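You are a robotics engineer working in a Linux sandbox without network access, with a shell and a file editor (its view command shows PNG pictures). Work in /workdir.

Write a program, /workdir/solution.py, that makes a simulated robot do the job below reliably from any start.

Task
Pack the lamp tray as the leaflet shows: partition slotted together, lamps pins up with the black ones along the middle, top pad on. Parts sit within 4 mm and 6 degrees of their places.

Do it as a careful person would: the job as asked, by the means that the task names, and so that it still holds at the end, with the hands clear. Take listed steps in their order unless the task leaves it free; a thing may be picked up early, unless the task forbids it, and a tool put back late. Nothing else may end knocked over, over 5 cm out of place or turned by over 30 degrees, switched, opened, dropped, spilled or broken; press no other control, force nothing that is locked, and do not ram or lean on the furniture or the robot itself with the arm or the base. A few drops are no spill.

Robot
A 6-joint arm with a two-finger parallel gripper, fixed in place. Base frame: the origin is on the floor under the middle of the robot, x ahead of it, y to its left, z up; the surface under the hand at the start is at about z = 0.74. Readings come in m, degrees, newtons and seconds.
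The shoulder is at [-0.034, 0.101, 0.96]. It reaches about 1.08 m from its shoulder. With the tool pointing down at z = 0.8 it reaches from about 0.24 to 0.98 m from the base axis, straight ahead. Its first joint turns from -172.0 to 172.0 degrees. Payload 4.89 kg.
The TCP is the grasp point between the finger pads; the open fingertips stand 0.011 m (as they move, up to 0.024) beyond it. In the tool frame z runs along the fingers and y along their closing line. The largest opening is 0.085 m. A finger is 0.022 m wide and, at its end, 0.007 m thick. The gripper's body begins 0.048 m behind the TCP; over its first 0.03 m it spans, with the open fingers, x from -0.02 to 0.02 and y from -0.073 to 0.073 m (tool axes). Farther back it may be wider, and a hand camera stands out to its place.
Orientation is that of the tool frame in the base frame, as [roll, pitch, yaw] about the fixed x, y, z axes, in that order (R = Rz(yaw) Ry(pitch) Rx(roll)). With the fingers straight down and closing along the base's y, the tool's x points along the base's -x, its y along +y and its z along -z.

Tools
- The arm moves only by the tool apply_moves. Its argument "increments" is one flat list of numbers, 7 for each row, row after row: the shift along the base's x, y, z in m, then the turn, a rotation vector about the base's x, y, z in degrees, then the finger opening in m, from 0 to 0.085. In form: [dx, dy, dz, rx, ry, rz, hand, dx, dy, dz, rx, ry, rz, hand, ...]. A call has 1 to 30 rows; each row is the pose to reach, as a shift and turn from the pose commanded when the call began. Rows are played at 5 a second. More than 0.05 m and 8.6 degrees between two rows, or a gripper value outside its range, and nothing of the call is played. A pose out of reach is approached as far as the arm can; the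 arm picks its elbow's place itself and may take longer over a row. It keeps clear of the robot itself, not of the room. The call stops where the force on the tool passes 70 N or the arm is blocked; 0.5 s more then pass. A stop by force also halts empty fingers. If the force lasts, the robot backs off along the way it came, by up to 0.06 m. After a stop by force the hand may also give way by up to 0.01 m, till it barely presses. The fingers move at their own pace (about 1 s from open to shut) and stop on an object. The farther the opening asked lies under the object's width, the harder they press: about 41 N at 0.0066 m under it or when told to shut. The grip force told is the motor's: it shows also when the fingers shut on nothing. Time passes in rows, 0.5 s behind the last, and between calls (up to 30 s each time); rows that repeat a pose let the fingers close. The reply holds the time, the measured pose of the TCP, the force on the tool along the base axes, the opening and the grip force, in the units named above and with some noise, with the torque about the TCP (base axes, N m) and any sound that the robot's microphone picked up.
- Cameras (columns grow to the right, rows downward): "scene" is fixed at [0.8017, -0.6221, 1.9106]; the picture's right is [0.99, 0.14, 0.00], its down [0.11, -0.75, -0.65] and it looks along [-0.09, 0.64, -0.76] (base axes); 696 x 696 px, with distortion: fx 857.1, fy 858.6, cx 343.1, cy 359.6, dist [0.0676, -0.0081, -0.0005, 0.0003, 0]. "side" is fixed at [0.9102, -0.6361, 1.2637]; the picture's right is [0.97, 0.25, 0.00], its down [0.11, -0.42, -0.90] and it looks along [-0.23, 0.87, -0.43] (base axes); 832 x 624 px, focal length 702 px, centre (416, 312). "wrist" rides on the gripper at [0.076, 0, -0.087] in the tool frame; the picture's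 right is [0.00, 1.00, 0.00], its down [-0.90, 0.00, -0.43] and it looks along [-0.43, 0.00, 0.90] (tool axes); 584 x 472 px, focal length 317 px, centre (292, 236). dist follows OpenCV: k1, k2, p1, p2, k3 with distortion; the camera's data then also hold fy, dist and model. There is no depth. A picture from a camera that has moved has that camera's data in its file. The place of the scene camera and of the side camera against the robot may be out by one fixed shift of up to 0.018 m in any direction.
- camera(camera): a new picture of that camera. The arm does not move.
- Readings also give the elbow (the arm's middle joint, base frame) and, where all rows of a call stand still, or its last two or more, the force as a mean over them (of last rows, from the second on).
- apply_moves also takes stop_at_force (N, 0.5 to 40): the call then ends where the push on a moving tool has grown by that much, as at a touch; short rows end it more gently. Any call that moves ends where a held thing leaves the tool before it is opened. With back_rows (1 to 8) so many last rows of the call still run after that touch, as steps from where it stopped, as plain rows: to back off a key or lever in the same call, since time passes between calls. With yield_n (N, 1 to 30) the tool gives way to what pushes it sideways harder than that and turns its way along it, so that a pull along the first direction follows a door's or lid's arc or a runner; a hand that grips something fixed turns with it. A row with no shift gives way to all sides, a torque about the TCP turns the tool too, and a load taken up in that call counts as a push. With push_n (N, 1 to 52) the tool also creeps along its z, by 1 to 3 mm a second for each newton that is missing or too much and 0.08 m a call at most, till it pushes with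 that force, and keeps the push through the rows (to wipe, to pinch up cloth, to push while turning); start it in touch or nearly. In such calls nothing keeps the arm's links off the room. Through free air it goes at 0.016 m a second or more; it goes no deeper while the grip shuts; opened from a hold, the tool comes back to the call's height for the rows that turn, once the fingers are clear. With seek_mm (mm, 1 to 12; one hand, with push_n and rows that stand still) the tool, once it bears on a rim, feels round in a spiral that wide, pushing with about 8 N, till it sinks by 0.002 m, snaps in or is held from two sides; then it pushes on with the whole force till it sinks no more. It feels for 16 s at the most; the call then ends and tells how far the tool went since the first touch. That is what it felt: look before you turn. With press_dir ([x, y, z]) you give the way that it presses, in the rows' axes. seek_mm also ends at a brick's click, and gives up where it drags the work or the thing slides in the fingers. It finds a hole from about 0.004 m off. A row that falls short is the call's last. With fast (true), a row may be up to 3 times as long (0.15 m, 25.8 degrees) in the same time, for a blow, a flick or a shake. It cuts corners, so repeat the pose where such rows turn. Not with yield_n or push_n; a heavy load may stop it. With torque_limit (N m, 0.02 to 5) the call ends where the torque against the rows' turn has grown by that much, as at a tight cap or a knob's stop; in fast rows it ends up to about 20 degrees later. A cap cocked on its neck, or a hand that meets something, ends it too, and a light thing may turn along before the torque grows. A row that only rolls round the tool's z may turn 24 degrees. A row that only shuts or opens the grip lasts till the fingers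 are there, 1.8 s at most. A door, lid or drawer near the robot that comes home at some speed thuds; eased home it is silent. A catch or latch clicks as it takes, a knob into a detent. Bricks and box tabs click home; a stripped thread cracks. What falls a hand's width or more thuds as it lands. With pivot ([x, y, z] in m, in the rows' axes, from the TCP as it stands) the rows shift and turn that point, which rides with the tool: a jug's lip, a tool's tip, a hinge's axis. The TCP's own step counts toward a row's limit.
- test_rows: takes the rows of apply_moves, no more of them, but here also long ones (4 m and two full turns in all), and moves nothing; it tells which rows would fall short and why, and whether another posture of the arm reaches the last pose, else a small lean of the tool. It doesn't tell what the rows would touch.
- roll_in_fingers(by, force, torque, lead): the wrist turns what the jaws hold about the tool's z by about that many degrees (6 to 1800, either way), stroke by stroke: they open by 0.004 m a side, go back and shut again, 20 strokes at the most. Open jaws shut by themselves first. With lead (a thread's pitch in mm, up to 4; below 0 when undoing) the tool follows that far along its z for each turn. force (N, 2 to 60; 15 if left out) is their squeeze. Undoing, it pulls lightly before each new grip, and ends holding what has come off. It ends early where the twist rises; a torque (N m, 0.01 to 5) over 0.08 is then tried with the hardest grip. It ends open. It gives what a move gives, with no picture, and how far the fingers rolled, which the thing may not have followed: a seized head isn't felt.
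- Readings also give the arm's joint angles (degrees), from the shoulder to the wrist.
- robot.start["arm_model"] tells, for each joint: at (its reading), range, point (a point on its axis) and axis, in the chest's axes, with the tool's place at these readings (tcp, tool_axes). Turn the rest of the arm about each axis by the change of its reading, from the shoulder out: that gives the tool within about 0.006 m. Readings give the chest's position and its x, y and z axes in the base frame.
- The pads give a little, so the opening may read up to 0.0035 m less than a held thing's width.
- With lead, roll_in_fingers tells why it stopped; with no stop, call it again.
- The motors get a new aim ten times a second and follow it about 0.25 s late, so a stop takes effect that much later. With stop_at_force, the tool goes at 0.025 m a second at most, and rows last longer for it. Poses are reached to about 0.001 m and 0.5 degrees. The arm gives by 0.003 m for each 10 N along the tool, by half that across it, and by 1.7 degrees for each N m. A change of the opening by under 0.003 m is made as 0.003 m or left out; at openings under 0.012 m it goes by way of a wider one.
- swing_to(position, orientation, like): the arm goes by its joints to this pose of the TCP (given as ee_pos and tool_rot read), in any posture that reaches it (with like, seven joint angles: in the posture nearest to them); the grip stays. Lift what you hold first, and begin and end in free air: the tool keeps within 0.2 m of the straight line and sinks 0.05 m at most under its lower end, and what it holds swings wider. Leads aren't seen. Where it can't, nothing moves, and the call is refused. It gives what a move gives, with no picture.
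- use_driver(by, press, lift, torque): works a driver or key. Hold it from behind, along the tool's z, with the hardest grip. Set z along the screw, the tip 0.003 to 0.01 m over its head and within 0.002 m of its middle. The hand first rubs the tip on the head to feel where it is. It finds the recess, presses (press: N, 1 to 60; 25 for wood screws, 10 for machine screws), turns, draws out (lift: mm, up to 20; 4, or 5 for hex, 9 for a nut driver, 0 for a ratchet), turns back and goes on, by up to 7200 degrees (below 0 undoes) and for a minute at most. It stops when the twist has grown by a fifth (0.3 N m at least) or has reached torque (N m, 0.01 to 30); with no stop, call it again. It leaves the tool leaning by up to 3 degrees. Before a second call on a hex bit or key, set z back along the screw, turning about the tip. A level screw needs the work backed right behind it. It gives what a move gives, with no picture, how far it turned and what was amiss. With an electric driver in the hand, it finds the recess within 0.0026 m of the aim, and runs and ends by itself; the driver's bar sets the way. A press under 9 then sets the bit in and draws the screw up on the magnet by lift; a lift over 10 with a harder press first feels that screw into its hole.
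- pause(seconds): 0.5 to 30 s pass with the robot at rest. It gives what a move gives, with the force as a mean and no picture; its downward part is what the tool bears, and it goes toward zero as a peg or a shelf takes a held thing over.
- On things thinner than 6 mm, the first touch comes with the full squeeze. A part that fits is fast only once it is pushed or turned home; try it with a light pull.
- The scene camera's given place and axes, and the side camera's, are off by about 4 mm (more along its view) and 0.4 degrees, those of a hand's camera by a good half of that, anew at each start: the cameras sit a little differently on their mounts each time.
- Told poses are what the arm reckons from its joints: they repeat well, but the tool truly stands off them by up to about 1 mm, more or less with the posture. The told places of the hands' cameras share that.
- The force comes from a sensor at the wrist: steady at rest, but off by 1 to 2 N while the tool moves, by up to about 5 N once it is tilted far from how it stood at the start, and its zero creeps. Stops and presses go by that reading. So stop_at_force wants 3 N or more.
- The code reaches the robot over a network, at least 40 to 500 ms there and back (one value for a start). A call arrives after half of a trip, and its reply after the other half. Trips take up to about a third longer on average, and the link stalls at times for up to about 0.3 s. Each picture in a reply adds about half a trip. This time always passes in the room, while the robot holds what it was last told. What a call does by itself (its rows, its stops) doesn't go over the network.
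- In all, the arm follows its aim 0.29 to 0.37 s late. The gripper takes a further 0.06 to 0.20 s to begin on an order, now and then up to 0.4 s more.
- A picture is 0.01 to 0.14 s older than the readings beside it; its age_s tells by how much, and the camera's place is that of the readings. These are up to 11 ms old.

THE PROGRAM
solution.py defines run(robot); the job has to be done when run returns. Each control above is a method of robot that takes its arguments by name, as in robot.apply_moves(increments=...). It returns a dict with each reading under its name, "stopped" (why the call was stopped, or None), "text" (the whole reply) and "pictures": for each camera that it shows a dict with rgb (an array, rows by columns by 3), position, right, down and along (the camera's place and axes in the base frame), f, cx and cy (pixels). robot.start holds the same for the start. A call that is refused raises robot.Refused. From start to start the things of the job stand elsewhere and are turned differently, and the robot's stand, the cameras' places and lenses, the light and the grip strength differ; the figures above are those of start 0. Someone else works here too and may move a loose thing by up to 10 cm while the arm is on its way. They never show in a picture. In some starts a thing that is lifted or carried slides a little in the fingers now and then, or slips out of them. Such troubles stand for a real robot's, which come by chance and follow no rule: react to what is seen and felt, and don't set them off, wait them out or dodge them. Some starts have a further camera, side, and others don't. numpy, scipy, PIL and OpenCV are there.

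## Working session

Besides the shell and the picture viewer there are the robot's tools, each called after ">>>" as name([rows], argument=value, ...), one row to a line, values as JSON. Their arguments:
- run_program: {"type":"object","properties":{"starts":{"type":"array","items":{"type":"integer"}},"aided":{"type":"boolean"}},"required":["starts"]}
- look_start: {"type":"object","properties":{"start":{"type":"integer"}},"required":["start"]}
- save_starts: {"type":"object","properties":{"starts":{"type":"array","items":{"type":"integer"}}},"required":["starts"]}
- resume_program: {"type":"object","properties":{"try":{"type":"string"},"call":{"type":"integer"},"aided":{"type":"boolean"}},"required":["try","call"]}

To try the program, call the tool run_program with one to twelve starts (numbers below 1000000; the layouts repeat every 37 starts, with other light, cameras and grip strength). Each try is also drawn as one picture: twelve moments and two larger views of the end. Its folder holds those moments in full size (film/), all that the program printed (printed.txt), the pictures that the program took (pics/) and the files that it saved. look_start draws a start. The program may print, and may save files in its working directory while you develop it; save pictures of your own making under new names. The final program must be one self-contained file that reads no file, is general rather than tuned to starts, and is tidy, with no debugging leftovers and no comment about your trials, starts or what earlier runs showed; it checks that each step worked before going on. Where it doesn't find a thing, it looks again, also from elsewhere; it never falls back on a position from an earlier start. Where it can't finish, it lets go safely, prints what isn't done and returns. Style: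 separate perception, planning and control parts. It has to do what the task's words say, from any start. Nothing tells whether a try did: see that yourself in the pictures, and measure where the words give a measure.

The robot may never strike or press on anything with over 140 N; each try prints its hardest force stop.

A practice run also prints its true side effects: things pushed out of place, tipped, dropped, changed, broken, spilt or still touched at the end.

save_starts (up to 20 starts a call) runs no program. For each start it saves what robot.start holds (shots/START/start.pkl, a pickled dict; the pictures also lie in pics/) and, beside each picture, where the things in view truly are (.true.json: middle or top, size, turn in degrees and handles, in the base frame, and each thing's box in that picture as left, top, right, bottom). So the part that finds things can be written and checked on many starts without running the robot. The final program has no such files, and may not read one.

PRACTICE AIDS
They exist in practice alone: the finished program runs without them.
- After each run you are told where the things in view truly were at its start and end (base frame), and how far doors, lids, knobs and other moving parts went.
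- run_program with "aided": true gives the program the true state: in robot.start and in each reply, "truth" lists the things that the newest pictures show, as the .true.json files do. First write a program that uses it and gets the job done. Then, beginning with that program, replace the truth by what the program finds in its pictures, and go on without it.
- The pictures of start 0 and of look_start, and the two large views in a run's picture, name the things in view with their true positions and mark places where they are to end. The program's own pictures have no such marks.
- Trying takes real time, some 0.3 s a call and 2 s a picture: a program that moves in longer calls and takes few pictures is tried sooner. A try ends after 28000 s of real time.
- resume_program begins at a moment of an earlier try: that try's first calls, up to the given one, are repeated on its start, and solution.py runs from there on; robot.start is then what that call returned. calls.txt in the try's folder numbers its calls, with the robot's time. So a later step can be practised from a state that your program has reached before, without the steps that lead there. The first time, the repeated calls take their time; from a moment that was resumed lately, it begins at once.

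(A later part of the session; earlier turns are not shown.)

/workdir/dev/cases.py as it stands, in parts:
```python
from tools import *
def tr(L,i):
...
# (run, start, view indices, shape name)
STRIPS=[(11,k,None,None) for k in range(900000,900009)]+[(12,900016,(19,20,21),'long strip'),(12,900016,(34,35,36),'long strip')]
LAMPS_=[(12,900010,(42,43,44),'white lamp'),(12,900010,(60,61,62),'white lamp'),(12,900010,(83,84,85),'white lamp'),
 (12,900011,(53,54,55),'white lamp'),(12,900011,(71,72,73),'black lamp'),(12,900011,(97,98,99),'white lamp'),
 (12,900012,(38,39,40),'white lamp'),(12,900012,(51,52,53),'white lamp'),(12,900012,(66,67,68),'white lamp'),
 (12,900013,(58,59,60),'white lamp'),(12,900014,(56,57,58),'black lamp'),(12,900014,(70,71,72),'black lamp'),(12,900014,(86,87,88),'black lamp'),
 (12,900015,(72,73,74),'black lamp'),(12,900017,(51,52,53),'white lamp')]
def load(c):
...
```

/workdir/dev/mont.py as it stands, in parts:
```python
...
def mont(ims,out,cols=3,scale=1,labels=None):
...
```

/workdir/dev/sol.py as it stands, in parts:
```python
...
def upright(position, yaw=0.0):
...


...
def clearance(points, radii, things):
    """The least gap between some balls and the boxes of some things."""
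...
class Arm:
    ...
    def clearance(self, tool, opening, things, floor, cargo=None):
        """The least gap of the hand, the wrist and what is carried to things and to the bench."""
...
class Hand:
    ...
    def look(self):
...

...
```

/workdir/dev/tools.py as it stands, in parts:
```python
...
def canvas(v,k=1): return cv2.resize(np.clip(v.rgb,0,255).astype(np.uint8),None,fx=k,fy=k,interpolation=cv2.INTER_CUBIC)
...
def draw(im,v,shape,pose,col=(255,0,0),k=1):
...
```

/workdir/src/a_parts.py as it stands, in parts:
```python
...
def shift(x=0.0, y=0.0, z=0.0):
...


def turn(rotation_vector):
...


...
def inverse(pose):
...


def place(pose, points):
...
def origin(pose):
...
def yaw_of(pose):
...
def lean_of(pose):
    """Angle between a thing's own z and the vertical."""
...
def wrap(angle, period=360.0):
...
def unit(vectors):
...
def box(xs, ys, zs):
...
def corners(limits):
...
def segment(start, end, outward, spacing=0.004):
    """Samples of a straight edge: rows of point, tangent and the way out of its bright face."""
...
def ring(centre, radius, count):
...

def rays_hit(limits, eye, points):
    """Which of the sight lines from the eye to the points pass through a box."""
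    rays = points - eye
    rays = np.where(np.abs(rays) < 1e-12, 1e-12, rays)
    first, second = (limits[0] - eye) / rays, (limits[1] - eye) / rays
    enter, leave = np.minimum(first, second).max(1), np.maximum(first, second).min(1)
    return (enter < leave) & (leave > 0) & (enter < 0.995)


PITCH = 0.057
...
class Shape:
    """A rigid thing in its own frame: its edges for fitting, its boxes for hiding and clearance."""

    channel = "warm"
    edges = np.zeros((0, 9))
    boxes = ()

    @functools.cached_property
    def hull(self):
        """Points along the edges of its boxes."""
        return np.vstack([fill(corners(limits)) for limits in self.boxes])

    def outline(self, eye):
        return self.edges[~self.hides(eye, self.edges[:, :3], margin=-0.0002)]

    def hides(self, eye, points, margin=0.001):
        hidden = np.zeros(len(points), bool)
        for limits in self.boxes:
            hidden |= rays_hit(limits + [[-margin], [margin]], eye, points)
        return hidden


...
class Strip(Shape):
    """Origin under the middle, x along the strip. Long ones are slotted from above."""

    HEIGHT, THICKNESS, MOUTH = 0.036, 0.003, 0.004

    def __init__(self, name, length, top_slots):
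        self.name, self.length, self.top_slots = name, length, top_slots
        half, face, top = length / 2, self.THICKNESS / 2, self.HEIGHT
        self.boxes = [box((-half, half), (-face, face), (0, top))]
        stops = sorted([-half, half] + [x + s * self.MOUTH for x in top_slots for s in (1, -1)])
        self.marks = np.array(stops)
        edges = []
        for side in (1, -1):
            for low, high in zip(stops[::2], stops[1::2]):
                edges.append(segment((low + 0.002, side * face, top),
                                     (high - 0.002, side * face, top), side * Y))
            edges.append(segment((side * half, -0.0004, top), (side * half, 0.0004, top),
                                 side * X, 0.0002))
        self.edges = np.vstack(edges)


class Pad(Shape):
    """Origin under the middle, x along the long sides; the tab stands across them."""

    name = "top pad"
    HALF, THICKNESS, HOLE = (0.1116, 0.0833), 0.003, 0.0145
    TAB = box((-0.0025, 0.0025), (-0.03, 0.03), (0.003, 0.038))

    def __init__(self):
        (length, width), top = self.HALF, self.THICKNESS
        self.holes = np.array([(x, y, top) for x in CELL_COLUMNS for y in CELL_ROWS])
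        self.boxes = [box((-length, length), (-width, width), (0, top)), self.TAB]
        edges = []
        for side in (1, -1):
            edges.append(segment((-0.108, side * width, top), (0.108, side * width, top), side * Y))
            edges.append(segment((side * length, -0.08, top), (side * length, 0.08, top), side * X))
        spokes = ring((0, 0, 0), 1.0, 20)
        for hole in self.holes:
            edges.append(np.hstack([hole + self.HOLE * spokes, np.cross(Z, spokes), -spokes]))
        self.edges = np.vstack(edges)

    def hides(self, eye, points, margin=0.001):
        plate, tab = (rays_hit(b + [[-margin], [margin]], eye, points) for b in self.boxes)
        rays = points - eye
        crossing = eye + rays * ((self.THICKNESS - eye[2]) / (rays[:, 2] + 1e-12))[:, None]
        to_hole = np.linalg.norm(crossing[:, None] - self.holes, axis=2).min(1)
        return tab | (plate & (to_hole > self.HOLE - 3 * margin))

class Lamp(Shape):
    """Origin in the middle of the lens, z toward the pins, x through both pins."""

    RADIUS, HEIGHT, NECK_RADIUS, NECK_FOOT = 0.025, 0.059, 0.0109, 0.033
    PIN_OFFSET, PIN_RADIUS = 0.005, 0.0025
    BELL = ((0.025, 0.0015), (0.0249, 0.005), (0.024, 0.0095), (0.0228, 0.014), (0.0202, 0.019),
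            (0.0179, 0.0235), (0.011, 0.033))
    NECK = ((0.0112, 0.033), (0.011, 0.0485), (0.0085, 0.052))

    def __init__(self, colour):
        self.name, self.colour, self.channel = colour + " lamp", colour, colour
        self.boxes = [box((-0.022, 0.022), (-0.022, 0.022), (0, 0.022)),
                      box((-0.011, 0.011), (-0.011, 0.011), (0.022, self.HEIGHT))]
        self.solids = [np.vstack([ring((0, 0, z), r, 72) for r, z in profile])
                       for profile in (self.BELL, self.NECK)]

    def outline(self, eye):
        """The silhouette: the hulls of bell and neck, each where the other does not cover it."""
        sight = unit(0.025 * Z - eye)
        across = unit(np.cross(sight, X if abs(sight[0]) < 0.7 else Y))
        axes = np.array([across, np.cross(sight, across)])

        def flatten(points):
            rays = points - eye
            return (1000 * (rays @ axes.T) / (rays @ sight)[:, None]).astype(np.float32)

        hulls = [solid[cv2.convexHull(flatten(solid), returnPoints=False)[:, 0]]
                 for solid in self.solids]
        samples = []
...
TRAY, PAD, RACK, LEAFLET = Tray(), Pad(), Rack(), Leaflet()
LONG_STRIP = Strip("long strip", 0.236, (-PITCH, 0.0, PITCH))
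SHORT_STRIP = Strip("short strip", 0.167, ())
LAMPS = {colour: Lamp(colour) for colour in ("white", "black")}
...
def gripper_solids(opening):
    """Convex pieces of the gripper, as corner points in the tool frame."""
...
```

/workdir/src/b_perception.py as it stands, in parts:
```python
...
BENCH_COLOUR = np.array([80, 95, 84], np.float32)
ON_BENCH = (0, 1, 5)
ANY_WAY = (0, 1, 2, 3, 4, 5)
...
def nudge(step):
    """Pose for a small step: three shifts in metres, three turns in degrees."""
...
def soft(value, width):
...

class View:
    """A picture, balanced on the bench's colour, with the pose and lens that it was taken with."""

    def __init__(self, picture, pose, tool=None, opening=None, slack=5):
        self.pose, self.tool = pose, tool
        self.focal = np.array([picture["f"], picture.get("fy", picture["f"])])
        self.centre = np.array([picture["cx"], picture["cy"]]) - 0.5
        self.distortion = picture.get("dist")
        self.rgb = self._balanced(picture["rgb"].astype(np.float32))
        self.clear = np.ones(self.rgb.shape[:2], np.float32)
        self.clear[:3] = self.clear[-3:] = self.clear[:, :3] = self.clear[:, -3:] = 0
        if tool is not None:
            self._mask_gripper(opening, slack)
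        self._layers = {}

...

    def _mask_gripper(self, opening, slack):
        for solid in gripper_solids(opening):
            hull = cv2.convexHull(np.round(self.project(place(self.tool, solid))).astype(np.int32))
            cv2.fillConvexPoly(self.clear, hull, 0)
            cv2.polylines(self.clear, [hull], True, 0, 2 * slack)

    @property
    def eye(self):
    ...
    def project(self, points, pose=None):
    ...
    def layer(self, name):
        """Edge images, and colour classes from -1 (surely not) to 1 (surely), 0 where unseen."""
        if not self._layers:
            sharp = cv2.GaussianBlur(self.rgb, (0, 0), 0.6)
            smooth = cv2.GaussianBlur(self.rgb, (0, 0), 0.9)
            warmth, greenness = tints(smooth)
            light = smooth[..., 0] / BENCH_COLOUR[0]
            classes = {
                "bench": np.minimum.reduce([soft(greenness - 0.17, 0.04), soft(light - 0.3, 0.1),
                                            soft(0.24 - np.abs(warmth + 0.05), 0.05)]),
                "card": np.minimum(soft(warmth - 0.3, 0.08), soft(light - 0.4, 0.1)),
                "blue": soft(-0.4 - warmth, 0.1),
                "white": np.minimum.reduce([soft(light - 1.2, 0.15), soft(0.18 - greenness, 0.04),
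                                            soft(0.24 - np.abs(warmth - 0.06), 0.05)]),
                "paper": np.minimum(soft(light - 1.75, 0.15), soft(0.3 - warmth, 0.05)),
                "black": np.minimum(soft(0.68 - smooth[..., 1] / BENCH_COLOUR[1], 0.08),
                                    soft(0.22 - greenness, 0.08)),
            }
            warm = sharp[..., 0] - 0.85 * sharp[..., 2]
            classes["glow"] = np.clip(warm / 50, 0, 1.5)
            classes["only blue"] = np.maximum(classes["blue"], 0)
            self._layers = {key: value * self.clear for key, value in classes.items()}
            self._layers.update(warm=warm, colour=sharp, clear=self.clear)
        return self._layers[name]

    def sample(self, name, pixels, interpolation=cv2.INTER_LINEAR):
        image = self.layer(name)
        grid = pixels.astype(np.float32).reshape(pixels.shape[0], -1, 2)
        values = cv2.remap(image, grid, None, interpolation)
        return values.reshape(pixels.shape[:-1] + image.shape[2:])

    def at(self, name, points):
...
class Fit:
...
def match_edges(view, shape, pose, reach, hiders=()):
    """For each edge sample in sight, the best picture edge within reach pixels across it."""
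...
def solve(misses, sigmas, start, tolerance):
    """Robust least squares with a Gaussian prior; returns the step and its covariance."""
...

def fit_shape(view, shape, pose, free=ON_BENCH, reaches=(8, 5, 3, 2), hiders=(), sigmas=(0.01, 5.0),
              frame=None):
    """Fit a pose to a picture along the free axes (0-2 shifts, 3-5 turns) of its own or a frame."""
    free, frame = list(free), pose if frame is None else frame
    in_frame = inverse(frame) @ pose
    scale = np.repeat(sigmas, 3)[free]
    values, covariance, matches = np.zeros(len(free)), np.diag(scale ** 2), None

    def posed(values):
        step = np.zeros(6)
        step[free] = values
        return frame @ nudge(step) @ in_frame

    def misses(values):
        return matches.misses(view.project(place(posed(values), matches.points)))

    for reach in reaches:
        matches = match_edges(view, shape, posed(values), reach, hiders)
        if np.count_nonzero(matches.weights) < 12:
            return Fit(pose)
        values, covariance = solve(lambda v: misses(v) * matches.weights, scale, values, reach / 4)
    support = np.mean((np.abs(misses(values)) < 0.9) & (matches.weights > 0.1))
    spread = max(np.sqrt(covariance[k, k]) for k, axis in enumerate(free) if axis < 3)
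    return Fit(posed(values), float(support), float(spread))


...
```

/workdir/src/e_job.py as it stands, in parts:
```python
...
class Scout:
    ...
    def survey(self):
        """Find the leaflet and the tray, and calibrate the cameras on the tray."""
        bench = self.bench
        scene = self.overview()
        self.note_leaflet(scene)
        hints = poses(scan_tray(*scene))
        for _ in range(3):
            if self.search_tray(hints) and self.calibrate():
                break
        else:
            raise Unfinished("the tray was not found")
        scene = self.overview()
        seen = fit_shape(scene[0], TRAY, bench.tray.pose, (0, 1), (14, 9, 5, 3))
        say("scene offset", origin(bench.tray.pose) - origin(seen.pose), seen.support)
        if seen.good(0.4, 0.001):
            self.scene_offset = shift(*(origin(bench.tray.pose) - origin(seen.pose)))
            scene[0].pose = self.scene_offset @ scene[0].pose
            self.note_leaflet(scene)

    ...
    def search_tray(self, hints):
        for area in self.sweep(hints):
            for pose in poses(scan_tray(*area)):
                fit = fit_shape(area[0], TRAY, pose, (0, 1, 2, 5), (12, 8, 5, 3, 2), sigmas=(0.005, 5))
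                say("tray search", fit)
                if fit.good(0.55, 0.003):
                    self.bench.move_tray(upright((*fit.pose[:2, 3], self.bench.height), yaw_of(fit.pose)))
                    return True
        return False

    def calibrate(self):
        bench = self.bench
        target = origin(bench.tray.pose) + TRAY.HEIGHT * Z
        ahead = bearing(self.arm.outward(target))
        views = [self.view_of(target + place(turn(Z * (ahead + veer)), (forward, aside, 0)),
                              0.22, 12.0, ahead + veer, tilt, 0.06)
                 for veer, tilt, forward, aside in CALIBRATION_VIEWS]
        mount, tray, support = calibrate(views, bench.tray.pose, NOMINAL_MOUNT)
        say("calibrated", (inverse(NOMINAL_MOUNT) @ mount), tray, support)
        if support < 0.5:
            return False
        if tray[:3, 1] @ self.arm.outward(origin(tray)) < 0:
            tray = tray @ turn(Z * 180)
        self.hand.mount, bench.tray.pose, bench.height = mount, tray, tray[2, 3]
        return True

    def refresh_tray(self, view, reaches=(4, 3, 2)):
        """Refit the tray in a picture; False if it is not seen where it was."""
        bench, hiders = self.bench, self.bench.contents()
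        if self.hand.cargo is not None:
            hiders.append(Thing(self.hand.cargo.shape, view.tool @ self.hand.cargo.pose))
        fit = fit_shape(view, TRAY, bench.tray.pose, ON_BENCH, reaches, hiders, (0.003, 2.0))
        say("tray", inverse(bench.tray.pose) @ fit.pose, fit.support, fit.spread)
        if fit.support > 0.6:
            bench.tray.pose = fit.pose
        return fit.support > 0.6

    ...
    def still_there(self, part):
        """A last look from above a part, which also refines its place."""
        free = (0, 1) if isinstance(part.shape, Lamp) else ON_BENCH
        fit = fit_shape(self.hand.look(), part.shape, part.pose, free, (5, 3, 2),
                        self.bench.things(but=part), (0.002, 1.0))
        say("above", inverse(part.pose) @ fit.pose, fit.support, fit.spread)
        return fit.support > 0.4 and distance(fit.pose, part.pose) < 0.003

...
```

View /workdir/v/a.png

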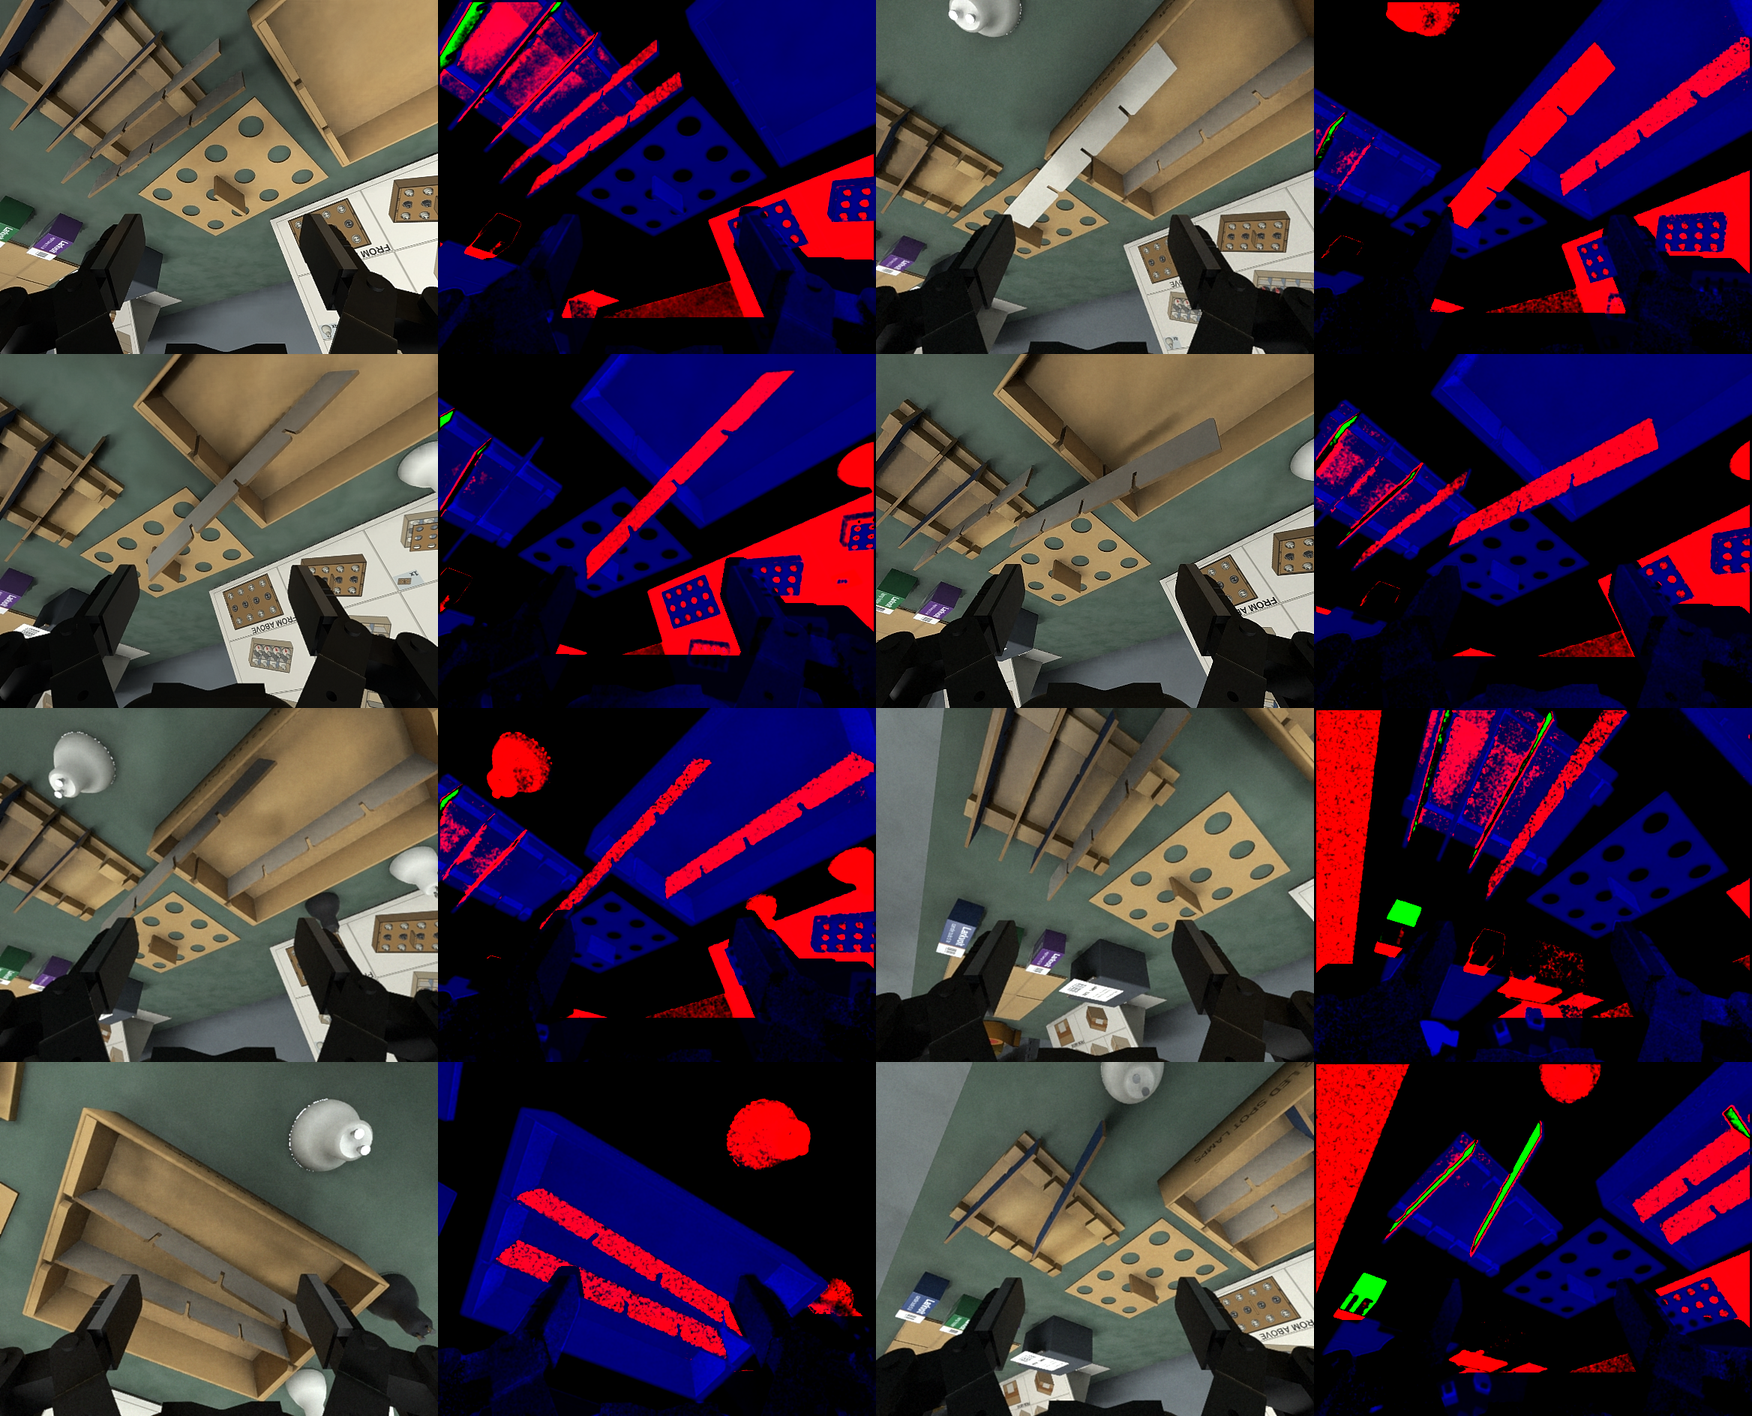

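```bash
cd /workdir && cp -r src dev/src_v1 && python3 - <<'E'
import re
p='src/a_parts.py';s=open(p).read()
s=s.replace('''def rays_hit(limits, eye, points):
    """Which of the sight lines from the eye to the points pass through a box."""
    rays = points - eye
    rays = np.where(np.abs(rays) < 1e-12, 1e-12, rays)
    first, second = (limits[0] - eye) / rays, (limits[1] - eye) / rays
    enter, leave = np.minimum(first, second).max(1), np.maximum(first, second).min(1)
    return (enter < leave) & (leave > 0) & (enter < 0.995)
''','''def entry(limits, eye, points):
    """At which share of their way the sight lines from the eye to the points meet a box."""
    rays = points - eye
    rays = np.where(np.abs(rays) < 1e-12, 1e-12, rays)
    first, second = (limits[0] - eye) / rays, (limits[1] - eye) / rays
    enter, leave = np.minimum(first, second).max(-1), np.maximum(first, second).min(-1)
    return np.where((enter < leave) & (leave > 0), enter, np.inf)


def rays_hit(limits, eye, points):
    return entry(limits, eye, points) < 0.995
''')
s=s.replace('''    """A rigid thing in its own frame: its edges for fitting, its boxes for hiding and clearance."""

    channel = "warm"
    edges = np.zeros((0, 9))
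    boxes = ()

''','''    """A rigid thing in its own frame: its edges for fitting, its boxes for hiding and clearance.

    Parts that may go astray also have a skin: rows of point, normal and area, in their colour.
    """

    channel, colour = "warm", None
    edges = np.zeros((0, 9))
    boxes = ()

    @functools.cached_property
    def solids(self):
        """Convex pieces, each given by points."""
        return [corners(limits) for limits in self.boxes]

    @property
    def contour(self):
        """The shape whose edges to fit when it is seen from the side."""
        return self

''')
s=s.replace('''    HEIGHT, THICKNESS, MOUTH = 0.036, 0.003, 0.004

    def __init__(self, name, length, top_slots):
        self.name, self.length, self.top_slots = name, length, top_slots
''','''    HEIGHT, THICKNESS, MOUTH, THROAT = 0.036, 0.003, 0.004, 0.002

    def __init__(self, name, colour, length, top_slots=(), foot_slots=()):
        self.name, self.colour, self.length = name, colour, length
        self.slots = [(x, 0.019) for x in top_slots] + [(x, 0.004) for x in foot_slots]
''')
s=s.replace('''                                 side * X, 0.0002))
        self.edges = np.vstack(edges)

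''','''                                 side * X, 0.0002))
        self.edges = np.vstack(edges)

    @functools.cached_property
    def contour(self):
        half, top = self.length / 2, self.HEIGHT
        edges = [self.edges]
        for y in (self.THICKNESS / 2, -self.THICKNESS / 2):
            edges.append(segment((0.002 - half, y, 0), (half - 0.002, y, 0), -Z))
            for side in (1, -1):
                edges.append(segment((side * half, y, 0.002), (side * half, y, top - 0.002), side * X, 0.002))
                for x, z in self.slots:
                    wall = x + side * self.THROAT
                    edges.append(segment((wall, y, z), (wall, y, z + 0.013), -side * X, 0.002))
        contour = Shape()
        contour.channel, contour.edges, contour.boxes = "colour", np.vstack(edges), self.boxes
        return contour

    @functools.cached_property
    def skin(self):
        """Both faces, each with a margin around it that counts against its colour."""
        half, top = self.length / 2, self.HEIGHT
        xs = np.linspace(0.003 - half, half - 0.003, 12)
        face = [(x, z, 0.03 * self.length / 36) for x in xs for z in (0.003, top / 2, top - 0.003)]
        margin = [(x, z, -0.012 * self.length / 6) for x in xs[::2] + 0.008 for z in (-0.006, top + 0.006)]
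        margin += [(side * (half + 0.005), top / 2, -0.0004) for side in (1, -1)]
        return np.array([(x, side * self.THICKNESS / 2, z, 0, side, 0, area)
                         for side in (1, -1) for x, z, area in face + margin])

''')
s=s.replace('''                       for profile in (self.BELL, self.NECK)]

''','''                       for profile in (self.BELL, self.NECK)]

    @functools.cached_property
    def skin(self):
        profile = np.array([*self.BELL[::2], (0.011, 0.041), *self.NECK[1:], (0.0, 0.052)])
        bands = []
        for index, (low, high) in enumerate(zip(profile, profile[1:])):
            (radius, z), (widening, rise) = (low + high) / 2, high - low
            spokes = place(turn(Z * 13 * index), ring((0, 0, 0), 1.0, 12))
            area = np.full(12, np.hypot(widening, rise) * radius * np.pi / 6)
            bands.append(np.c_[radius * spokes + z * Z, unit(rise * spokes - widening * Z), area])
        return np.vstack(bands)

''')
s=s.replace('''Strip("long strip", 0.236, (-PITCH, 0.0, PITCH))''','''Strip("long strip", "grey", 0.236, top_slots=(-PITCH, 0.0, PITCH))''')
s=s.replace('''Strip("short strip", 0.167, ())''','''Strip("short strip", "blue", 0.167, foot_slots=(-PITCH / 2, PITCH / 2))''')
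s=s.replace('''self.name, self.colour, self.channel = colour + " lamp", colour, colour''','''self.name, self.colour, self.channel = colour + " lamp", colour, "colour"''')
open(p,'w').write(s)

p='src/b_perception.py';s=open(p).read()
s=s.replace('''                "paper":''','''                "grey": np.minimum.reduce([soft(light - 0.3, 0.1), soft(0.12 - greenness, 0.04),
                                           soft(0.33 - np.abs(warmth - 0.2), 0.05)]),
                "paper":''')
s=s.replace('''                "black": np.minimum(soft(0.68 - smooth[..., 1] / BENCH_COLOUR[1], 0.08),
                                    soft(0.22 - greenness, 0.08)),''','''                "black": np.minimum.reduce([soft(0.68 - smooth[..., 1] / BENCH_COLOUR[1], 0.08),
                                            soft(0.22 - greenness, 0.08),
                                            soft(0.5 - np.abs(warmth), 0.08)]),''')
# multi-view fit
old=s[s.index('def fit_shape('):s.index('def calibrate(')]
new='''def fit_shape(views, shape, pose, free=ON_BENCH, reaches=(8, 5, 3, 2), hiders=(), sigmas=(0.01, 5.0),
              frame=None):
    """Fit a pose to pictures along the free axes (0-2 shifts, 3-5 turns) of its own or a frame."""
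    free, frame = list(free), pose if frame is None else frame
    in_frame = inverse(frame) @ pose
    scale = np.repeat(sigmas, 3)[free]
    values = np.zeros(len(free))

    def posed(values):
        step = np.zeros(6)
        step[free] = values
        return frame @ nudge(step) @ in_frame

    def misses(values):
        moved = posed(values)
        return np.concatenate([found.misses(view.project(place(moved, found.points)))
                               for view, found in zip(views, matches)])

    for reach in reaches:
        matches = [match_edges(view, shape, posed(values), reach, hiders) for view in views]
        weights = np.concatenate([found.weights for found in matches])
        if np.count_nonzero(weights) < 12:
            return Fit(pose)
        values, covariance = solve(lambda v: misses(v) * weights, scale, values, reach / 4)
    support = np.mean((np.abs(misses(values)) < 0.9) & (weights > 0.1))
    spread = max(np.sqrt(covariance[k, k]) for k, axis in enumerate(free) if axis < 3)
    return Fit(posed(values), float(support), float(spread))


'''
s=s.replace(old,new)
s=s.replace('fit_shape(view, ','fit_shape([view], ')
s+='''

# ---- parts that have gone astray ---------------------------------------------------------

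class Evidence:
    """Where a picture shows a colour that no known thing accounts for, and what hides the rest."""

    STEP = 3

    def __init__(self, view, colour, things):
        self.view = view
        height, width = view.clear.shape
        pixels = np.dstack(np.meshgrid(np.arange(width), np.arange(height)))[1::self.STEP, 1::self.STEP]
        rays = unit(np.dstack([(pixels - view.centre) / view.focal, np.ones(pixels.shape[:2])]))
        depth, open_to_view = np.full(pixels.shape[:2], 2.0), np.ones((height, width), np.float32)
        for thing in things:
            camera = inverse(thing.pose) @ view.pose
            for limits in thing.shape.boxes * (thing.shape is not RACK):
                depth = np.minimum(depth, entry(limits, origin(camera), place(camera, rays)))
            if thing.shape.colour == colour or thing.shape is LEAFLET:
                for solid in thing.shape.solids:
                    view.blot(open_to_view, place(thing.pose, solid), 3)
        depth = cv2.resize(depth.astype(np.float32), (width, height), interpolation=cv2.INTER_NEAREST)
        self.image = np.dstack([view.layer(colour) * open_to_view, depth])

    def at(self, points):
        """From 1 (of that colour) to -1 (not so); 0 where the picture cannot tell."""
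        pixels = self.view.project(points).astype(np.float32)
        found = sample(self.image, pixels, cv2.INTER_NEAREST)
        return found[..., 0] * (np.linalg.norm(points - self.view.eye, axis=-1) < found[..., 1] + 0.004)

    def score(self, skin, frames):
        """For many poses, the area of a skin that is borne out, less the area that is not."""
        turns, shifts = frames[:, :3, :3].transpose(0, 2, 1), frames[:, None, :3, 3]
        points, normals = skin[:, :3] @ turns + shifts, skin[:, 3:6] @ turns
        facing = np.maximum((normals * unit(self.view.eye - points)).sum(-1), 0)
        found = self.at(points)
        return (facing * skin[:, 6] * np.where(skin[:, 6] > 0, found, np.maximum(found, 0))).sum(1)


def random_steps(rng, count, shifts, turns):
    steps = np.tile(np.eye(4), (count, 1, 1))
    size = 0.1 ** rng.random((count, 1))
    steps[:, :3, 3] = rng.normal(size=(count, 3)) * size * shifts
    steps[:, :3, :3] = Rotation.from_rotvec(rng.normal(size=(count, 3)) * size * turns, True).as_matrix()
    return steps


def search_poses(evidence, shape, centre, radius):
    """Poses in any attitude that best explain the evidence: many guesses, each climbing uphill."""
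    rng = np.random.default_rng(0)
    extent = np.ptp(shape.hull, axis=0)
    middle = shift(z=shape.HEIGHT / 2)

    def score(frames):
        return sum(each.score(shape.skin, frames @ inverse(middle)) for each in evidence)

    points = centre + rng.uniform((-radius, -radius, 0.005), (radius, radius, 0.09), (400, 400, 3))
    votes = sum(each.at(points) for each in evidence) + 0.7 * rng.random((400, 400))
    points = points.reshape(-1, 3)[np.argsort(-votes.ravel())[:3000]].repeat(4, axis=0)
    angles = rng.normal(size=(len(points), 3)) * (1000, *shape.TUMBLE)
    frames = np.tile(np.eye(4), (len(points), 1, 1))
    frames[:, :3, 3], frames[:, :3, :3] = points, Rotation.from_euler("ZYX", angles, True).as_matrix()
    scores = score(frames)
    for keep in np.geomspace(200, 8, 24).astype(int):
        frames = frames[np.argsort(-scores)[:keep]]
        brood, pace = 2000 // keep, np.sqrt(keep / 200)
        steps = random_steps(rng, keep * brood, pace * (0.008 + 0.08 * extent), pace * 1.5 / (extent.sum() - extent))
        steps[::brood] = np.eye(4)
        children = frames.repeat(brood, axis=0) @ steps
        merits = score(children).reshape(keep, brood)
        frames, scores = children[brood * np.arange(keep) + merits.argmax(1)], merits.max(1)
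    best = scores.argmax()
    return frames[best] @ inverse(middle), scores[best]
'''
s=s.replace('''    def _mask_gripper(self, opening, slack):
        for solid in gripper_solids(opening):
            hull = cv2.convexHull(np.round(self.project(place(self.tool, solid))).astype(np.int32))
            cv2.fillConvexPoly(self.clear, hull, 0)
            cv2.polylines(self.clear, [hull], True, 0, 2 * slack)
''','''    def blot(self, image, solid, margin):
        """Set to zero where a convex piece appears, and some pixels around it."""
        hull = cv2.convexHull(np.round(self.project(solid)).astype(np.int32))
        cv2.fillConvexPoly(image, hull, 0)
        cv2.polylines(image, [hull], True, 0, 2 * margin)
''')
s=s.replace('''            self._mask_gripper(opening, slack)
''','''            for solid in gripper_solids(opening):
                self.blot(self.clear, place(tool, solid), 5)
''').replace('tool=None, opening=None, slack=5)','tool=None, opening=None)')
s=s.replace('''        image = self.layer(name)
        grid = pixels.astype(np.float32).reshape(pixels.shape[0], -1, 2)
        values = cv2.remap(image, grid, None, interpolation)
        return values.reshape(pixels.shape[:-1] + image.shape[2:])
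''','''        return sample(self.layer(name), pixels, interpolation)
''')
s=s.replace('''class View:''','''def sample(image, pixels, interpolation):
    grid = pixels.astype(np.float32).reshape(pixels.shape[0], -1, 2)
    return cv2.remap(image, grid, None, interpolation).reshape(pixels.shape[:-1] + image.shape[2:])


class View:''')
open(p,'w').write(s)
p='src/a_parts.py';s=open(p).read()
s=s.replace('''    HEIGHT, THICKNESS, MOUTH, THROAT = 0.036, 0.003, 0.004, 0.002
''','''    HEIGHT, THICKNESS, MOUTH, THROAT = 0.036, 0.003, 0.004, 0.002
    TUMBLE = (10, 25)
''').replace('''    PIN_OFFSET, PIN_RADIUS = 0.005, 0.0025
''','''    PIN_OFFSET, PIN_RADIUS = 0.005, 0.0025
    TUMBLE = (70, 0)
''')
open(p,'w').write(s)
p='src/e_job.py';s=open(p).read()
s=s.replace('fit_shape(view, ','fit_shape([view], ').replace('fit_shape(scene[0], ','fit_shape([scene[0]], ').replace('fit_shape(area[0], ','fit_shape([area[0]], ').replace('fit_shape(self.hand.look(), ','fit_shape([self.hand.look()], ')
open(p,'w').write(s)
E
cat > dev/t24.py <<'E'
from cases import *
import sys
ims=[];lab=[]
cases=STRIPS if sys.argv[1]=='s' else LAMPS_
if len(sys.argv)>2: cases=[cases[int(i)] for i in sys.argv[2:]]
for c in cases:
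    L,idx,shape,views,things=load(c)
    kind={'long strip':'long','short strip':'short'}.get(shape.name,shape.colour)
    known=[place(t.pose,(0,0,shape.HEIGHT/2)) for t in things if t.shape is shape]
    T=[t for t in tr(L,idx[1]) if kind in t['name'] and all(np.linalg.norm(np.array(t['centre'])-k)>.012 for k in known)]
    mid=np.mean([origin(v.tool) for v in views],0)
    T.sort(key=lambda t:np.linalg.norm((np.array(t['centre'])-mid)[:2]))
    if not T: print(c,'no truth');continue
    t=T[0];centre=np.r_[np.array(t['centre'][:2])+(.03,-.02),.74]
    t0=time.time()
    ev=[Evidence(v,shape.colour,things) for v in views]
    pose,sc=search_poses(ev,shape,centre,.12)
    t1=time.time()
    fit=fit_shape(views,shape.contour,pose,ANY_WAY,(4,3,2,2),things,(.003,3.))
    def err(p): return '%s tilt %.1f yaw %.1f'%(np.round((place(p,(0,0,shape.HEIGHT/2))-t['centre'])*1e3,1),lean_of(p),wrap(yaw_of(p)-t['yaw'],180))
    print(c[:2],shape.name,'true',t['centre'][2],t['tilt'],'| score %.0f'%(sc*1e6),err(pose),'| fit %.2f %.2f'%(fit.support,fit.spread*1e3),err(fit.pose),'%.1fs %.1fs'%(t1-t0,time.time()-t1))
    k=int(np.argmax([e.score(shape.skin,fit.pose[None])[0] for e in ev]))
    im=canvas(views[k]);draw(im,views[k],shape.contour,fit.pose);ims.append(im);lab.append(str(c[1]))
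mont(ims,'/workdir/v/a.png',4,.75,labels=lab)
E
python3 dev/t24.py s
```

```text
(11, 900000) long strip true 0.766 0 | score 3182 [ -2.6  20.5 -30.5] tilt 17.5 yaw -8.3 | fit 0.38 0.45 [ -0.   13.6 -26.2] tilt 14.9 yaw -6.8 3.3s 0.1s
(11, 900001) long strip true 0.782 89 | score 17686 [ 1.9  1.9 -1.9] tilt 79.6 yaw -0.6 | fit 0.93 0.09 [0.2 0.6 0.6] tilt 88.5 yaw -0.1 3.0s 0.0s
(11, 900002) short strip true 0.766 0 | score 1684 [ 131.9 -160.8   23.2] tilt 25.8 yaw -33.8 | fit 0.68 1.01 [ 140.3 -159.6   24. ] tilt 28.3 yaw -41.0 3.1s 0.1s
(11, 900003) short strip true 0.779 0 | score 3222 [ 1.4  0.6 -2.2] tilt 1.7 yaw 0.8 | fit 0.93 0.06 [ 0.3 -0.1  0.4] tilt 0.1 yaw -0.4 3.1s 0.1s
(11, 900004) short strip true 0.766 0 | score 2653 [-0.9 -2.  -0.6] tilt 2.2 yaw 0.2 | fit 0.97 0.08 [-1.4 -0.9 -1. ] tilt 0.1 yaw -0.5 3.4s 0.0s
(11, 900005) long strip true 0.802 21 | score 5679 [ 1.8 -0.2 -1. ] tilt 20.8 yaw 0.3 | fit 0.96 0.04 [ 0.6 -0.2 -0.7] tilt 20.8 yaw 0.1 3.2s 0.0s
(11, 900006) long strip true 0.804 13 | score 6884 [  5.9  13.  -20.6] tilt 8.3 yaw -5.0 | fit 0.38 0.12 [  6.4  12.5 -19.9] tilt 8.6 yaw -5.1 3.2s 0.2s
(11, 900007) long strip true 0.8 20 | score 3416 [ 5.1 -5.7  2.7] tilt 21.2 yaw -0.5 | fit 0.77 0.07 [ 1.7 -2.6  2.4] tilt 20.1 yaw -0.4 3.4s 0.1s
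(11, 900008) short strip true 0.753 97 | score 12974 [-2.8 -1.1  1.3] tilt 88.5 yaw -0.0 | fit 0.86 0.10 [-0.7  0.1  0.7] tilt 95.6 yaw -0.1 3.4s 0.1s
(12, 900016) long strip true 0.774 7 | score 8527 [ -37.9 -166.4   33.3] tilt 129.5 yaw 10.9 | fit 0.20 1.28 [ -39.6 -164.    34.9] tilt 128.5 yaw 11.3 3.4s 0.1s
(12, 900016) long strip true 0.784 11 | score 8488 [ 17.2  10.1 -31.4] tilt 15.0 yaw 2.8 | fit 0.81 0.15 [ 3.8 -0.8 -2.5] tilt 11.6 yaw 0.8 2.8s 0.1s
```

```bash
cd /workdir && python3 - <<'E'
p='src/b_perception.py';s=open(p).read()
s=s.replace('''        facing = np.maximum((normals * unit(self.view.eye - points)).sum(-1), 0)
''','''        rays = self.view.eye - points
        facing = np.maximum((normals * rays).sum(-1), 0) / np.linalg.norm(rays, axis=-1) ** 3
''')
s=s.replace('''        return sum(each.score(shape.skin, frames @ inverse(middle)) for each in evidence)
''','''        frames = frames @ inverse(middle)
        lowest = (frames[:, 2, :3] @ shape.skin[:, :3].T).min(1) + frames[:, 2, 3]
        return sum(each.score(shape.skin, frames) for each in evidence) - 5 * np.maximum(centre[2] - lowest, 0)
''')
open(p,'w').write(s)
p='dev/t24.py';s=open(p).read()
s=s.replace("sc*1e6","sc*1e3").replace("""    k=int(""","""    tp=[upright(t['centre'],t['yaw'])@turn(a*t['tilt'])@shift(z=-shape.HEIGHT/2) for a in (X,-X,Y,-Y)]
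    print('      true score',np.round(sum(e.score(shape.skin,np.array(tp)) for e in ev)*1e3), 'sight',[np.round(unit(v.eye-t['centre']),2) for v in views])
    k=int(""")
open(p,'w').write(s)
E
python3 dev/t24.py s
```

```text
(11, 900000) long strip true 0.766 0 | score 44 [-0.4 -0.4  0.7] tilt 1.5 yaw -1.1 | fit 0.95 0.07 [-0.1 -0.5 -0.6] tilt 0.0 yaw -0.4 3.4s 0.0s
      true score [40. 40. 40. 40.] sight [array([-0.33,  0.62,  0.71]), array([-0.61,  0.21,  0.77]), array([-0.32, -0.23,  0.92])]
(11, 900001) long strip true 0.782 89 | score 287 [ 1.   1.1 -0. ] tilt 79.7 yaw -1.0 | fit 0.94 0.09 [0.2 0.6 0.6] tilt 88.5 yaw -0.1 3.2s 0.0s
      true score [ 62.  60. -64. -63.] sight [array([-0.33,  0.51,  0.79]), array([-0.62, -0.  ,  0.78]), array([-0.26, -0.48,  0.84])]
(11, 900002) short strip true 0.766 0 | score 7 [  94.7 -132.5   51.3] tilt 29.5 yaw -28.8 | fit 0.54 0.57 [  95.1 -124.7   51.8] tilt 26.8 yaw -34.5 2.9s 0.1s
      true score [9. 9. 9. 9.] sight [array([-0.29,  0.64,  0.72]), array([-0.63,  0.28,  0.72]), array([-0.47, -0.19,  0.86])]
(11, 900003) short strip true 0.779 0 | score 59 [ 1.8 -0.1 -1.4] tilt 0.9 yaw 0.7 | fit 0.93 0.06 [ 0.3 -0.1  0.4] tilt 0.1 yaw -0.4 2.9s 0.0s
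      true score [44. 44. 44. 44.] sight [array([-0.2 ,  0.61,  0.77]), array([-0.57,  0.18,  0.8 ]), array([-0.28, -0.36,  0.89])]
(11, 900004) short strip true 0.766 0 | score 43 [-2.  -0.  -0.5] tilt 1.7 yaw -0.6 | fit 0.96 0.08 [-1.4 -0.9 -1. ] tilt 0.1 yaw -0.5 2.9s 0.0s
      true score [-3. -3. -3. -3.] sight [array([-0.14,  0.5 ,  0.85]), array([-0.52,  0.05,  0.85]), array([-0.23, -0.47,  0.85])]
(11, 900005) long strip true 0.802 21 | score 111 [ 0.9 -0.3 -0.3] tilt 21.0 yaw 0.2 | fit 0.96 0.04 [ 0.6 -0.2 -0.7] tilt 20.8 yaw 0.1 3.2s 0.1s
      true score [ -63.  -77. -122.  100.] sight [array([-0.19,  0.48,  0.86]), array([-0.54, -0.12,  0.83]), array([-0.1 , -0.62,  0.78])]
(11, 900006) long strip true 0.804 13 | score 137 [-1.1  0.2  1.8] tilt 13.0 yaw -0.1 | fit 0.94 0.04 [-0.5  0.3  0.5] tilt 13.0 yaw 0.3 3.2s 0.1s
      true score [-48. -36. 115. -88.] sight [array([-0.26,  0.58,  0.77]), array([-0.62,  0.03,  0.79]), array([-0.22, -0.52,  0.83])]
(11, 900007) long strip true 0.8 20 | score 69 [ 14.  -14.3   6.9] tilt 18.0 yaw 0.8 | fit 0.65 0.38 [ 11.8 -13.7   7.9] tilt 20.1 yaw -0.4 3.1s 0.1s
      true score [ -52.  -65. -131.   70.] sight [array([-0.27,  0.63,  0.73]), array([-0.62,  0.17,  0.77]), array([-0.3 , -0.38,  0.88])]
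(11, 900008) short strip true 0.753 97 | score 193 [-2.5 -1.   2.2] tilt 89.6 yaw 0.0 | fit 0.76 0.10 [-0.7  0.1  0.6] tilt 84.3 yaw -0.0 3.1s 0.1s
      true score [139. 150. -35. -41.] sight [array([-0.27,  0.46,  0.85]), array([-0.52, -0.02,  0.85]), array([-0.16, -0.44,  0.89])]
(12, 900016) long strip true 0.774 7 | score 102 [ -49.9 -140.6   55.7] tilt 43.4 yaw 3.4 | fit 0.23 0.66 [ -50.7 -142.6   53.8] tilt 43.6 yaw 3.5 3.0s 0.1s
      true score [-24.   2.  36. -21.] sight [array([-0.07,  0.53,  0.85]), array([-0.52,  0.14,  0.84]), array([-0.3 , -0.43,  0.85])]
(12, 900016) long strip true 0.784 11 | score 195 [ 0.8  4.  -3.1] tilt 7.6 yaw -1.5 | fit 0.95 0.08 [1.1 0.3 0.1] tilt 11.0 yaw 0.4 2.8s 0.1s
      true score [ -2. -20. 159. -83.] sight [array([-0.38, -0.39,  0.84]), array([-0.14, -0.54,  0.83]), array([-0.52, -0.15,  0.84])]
```

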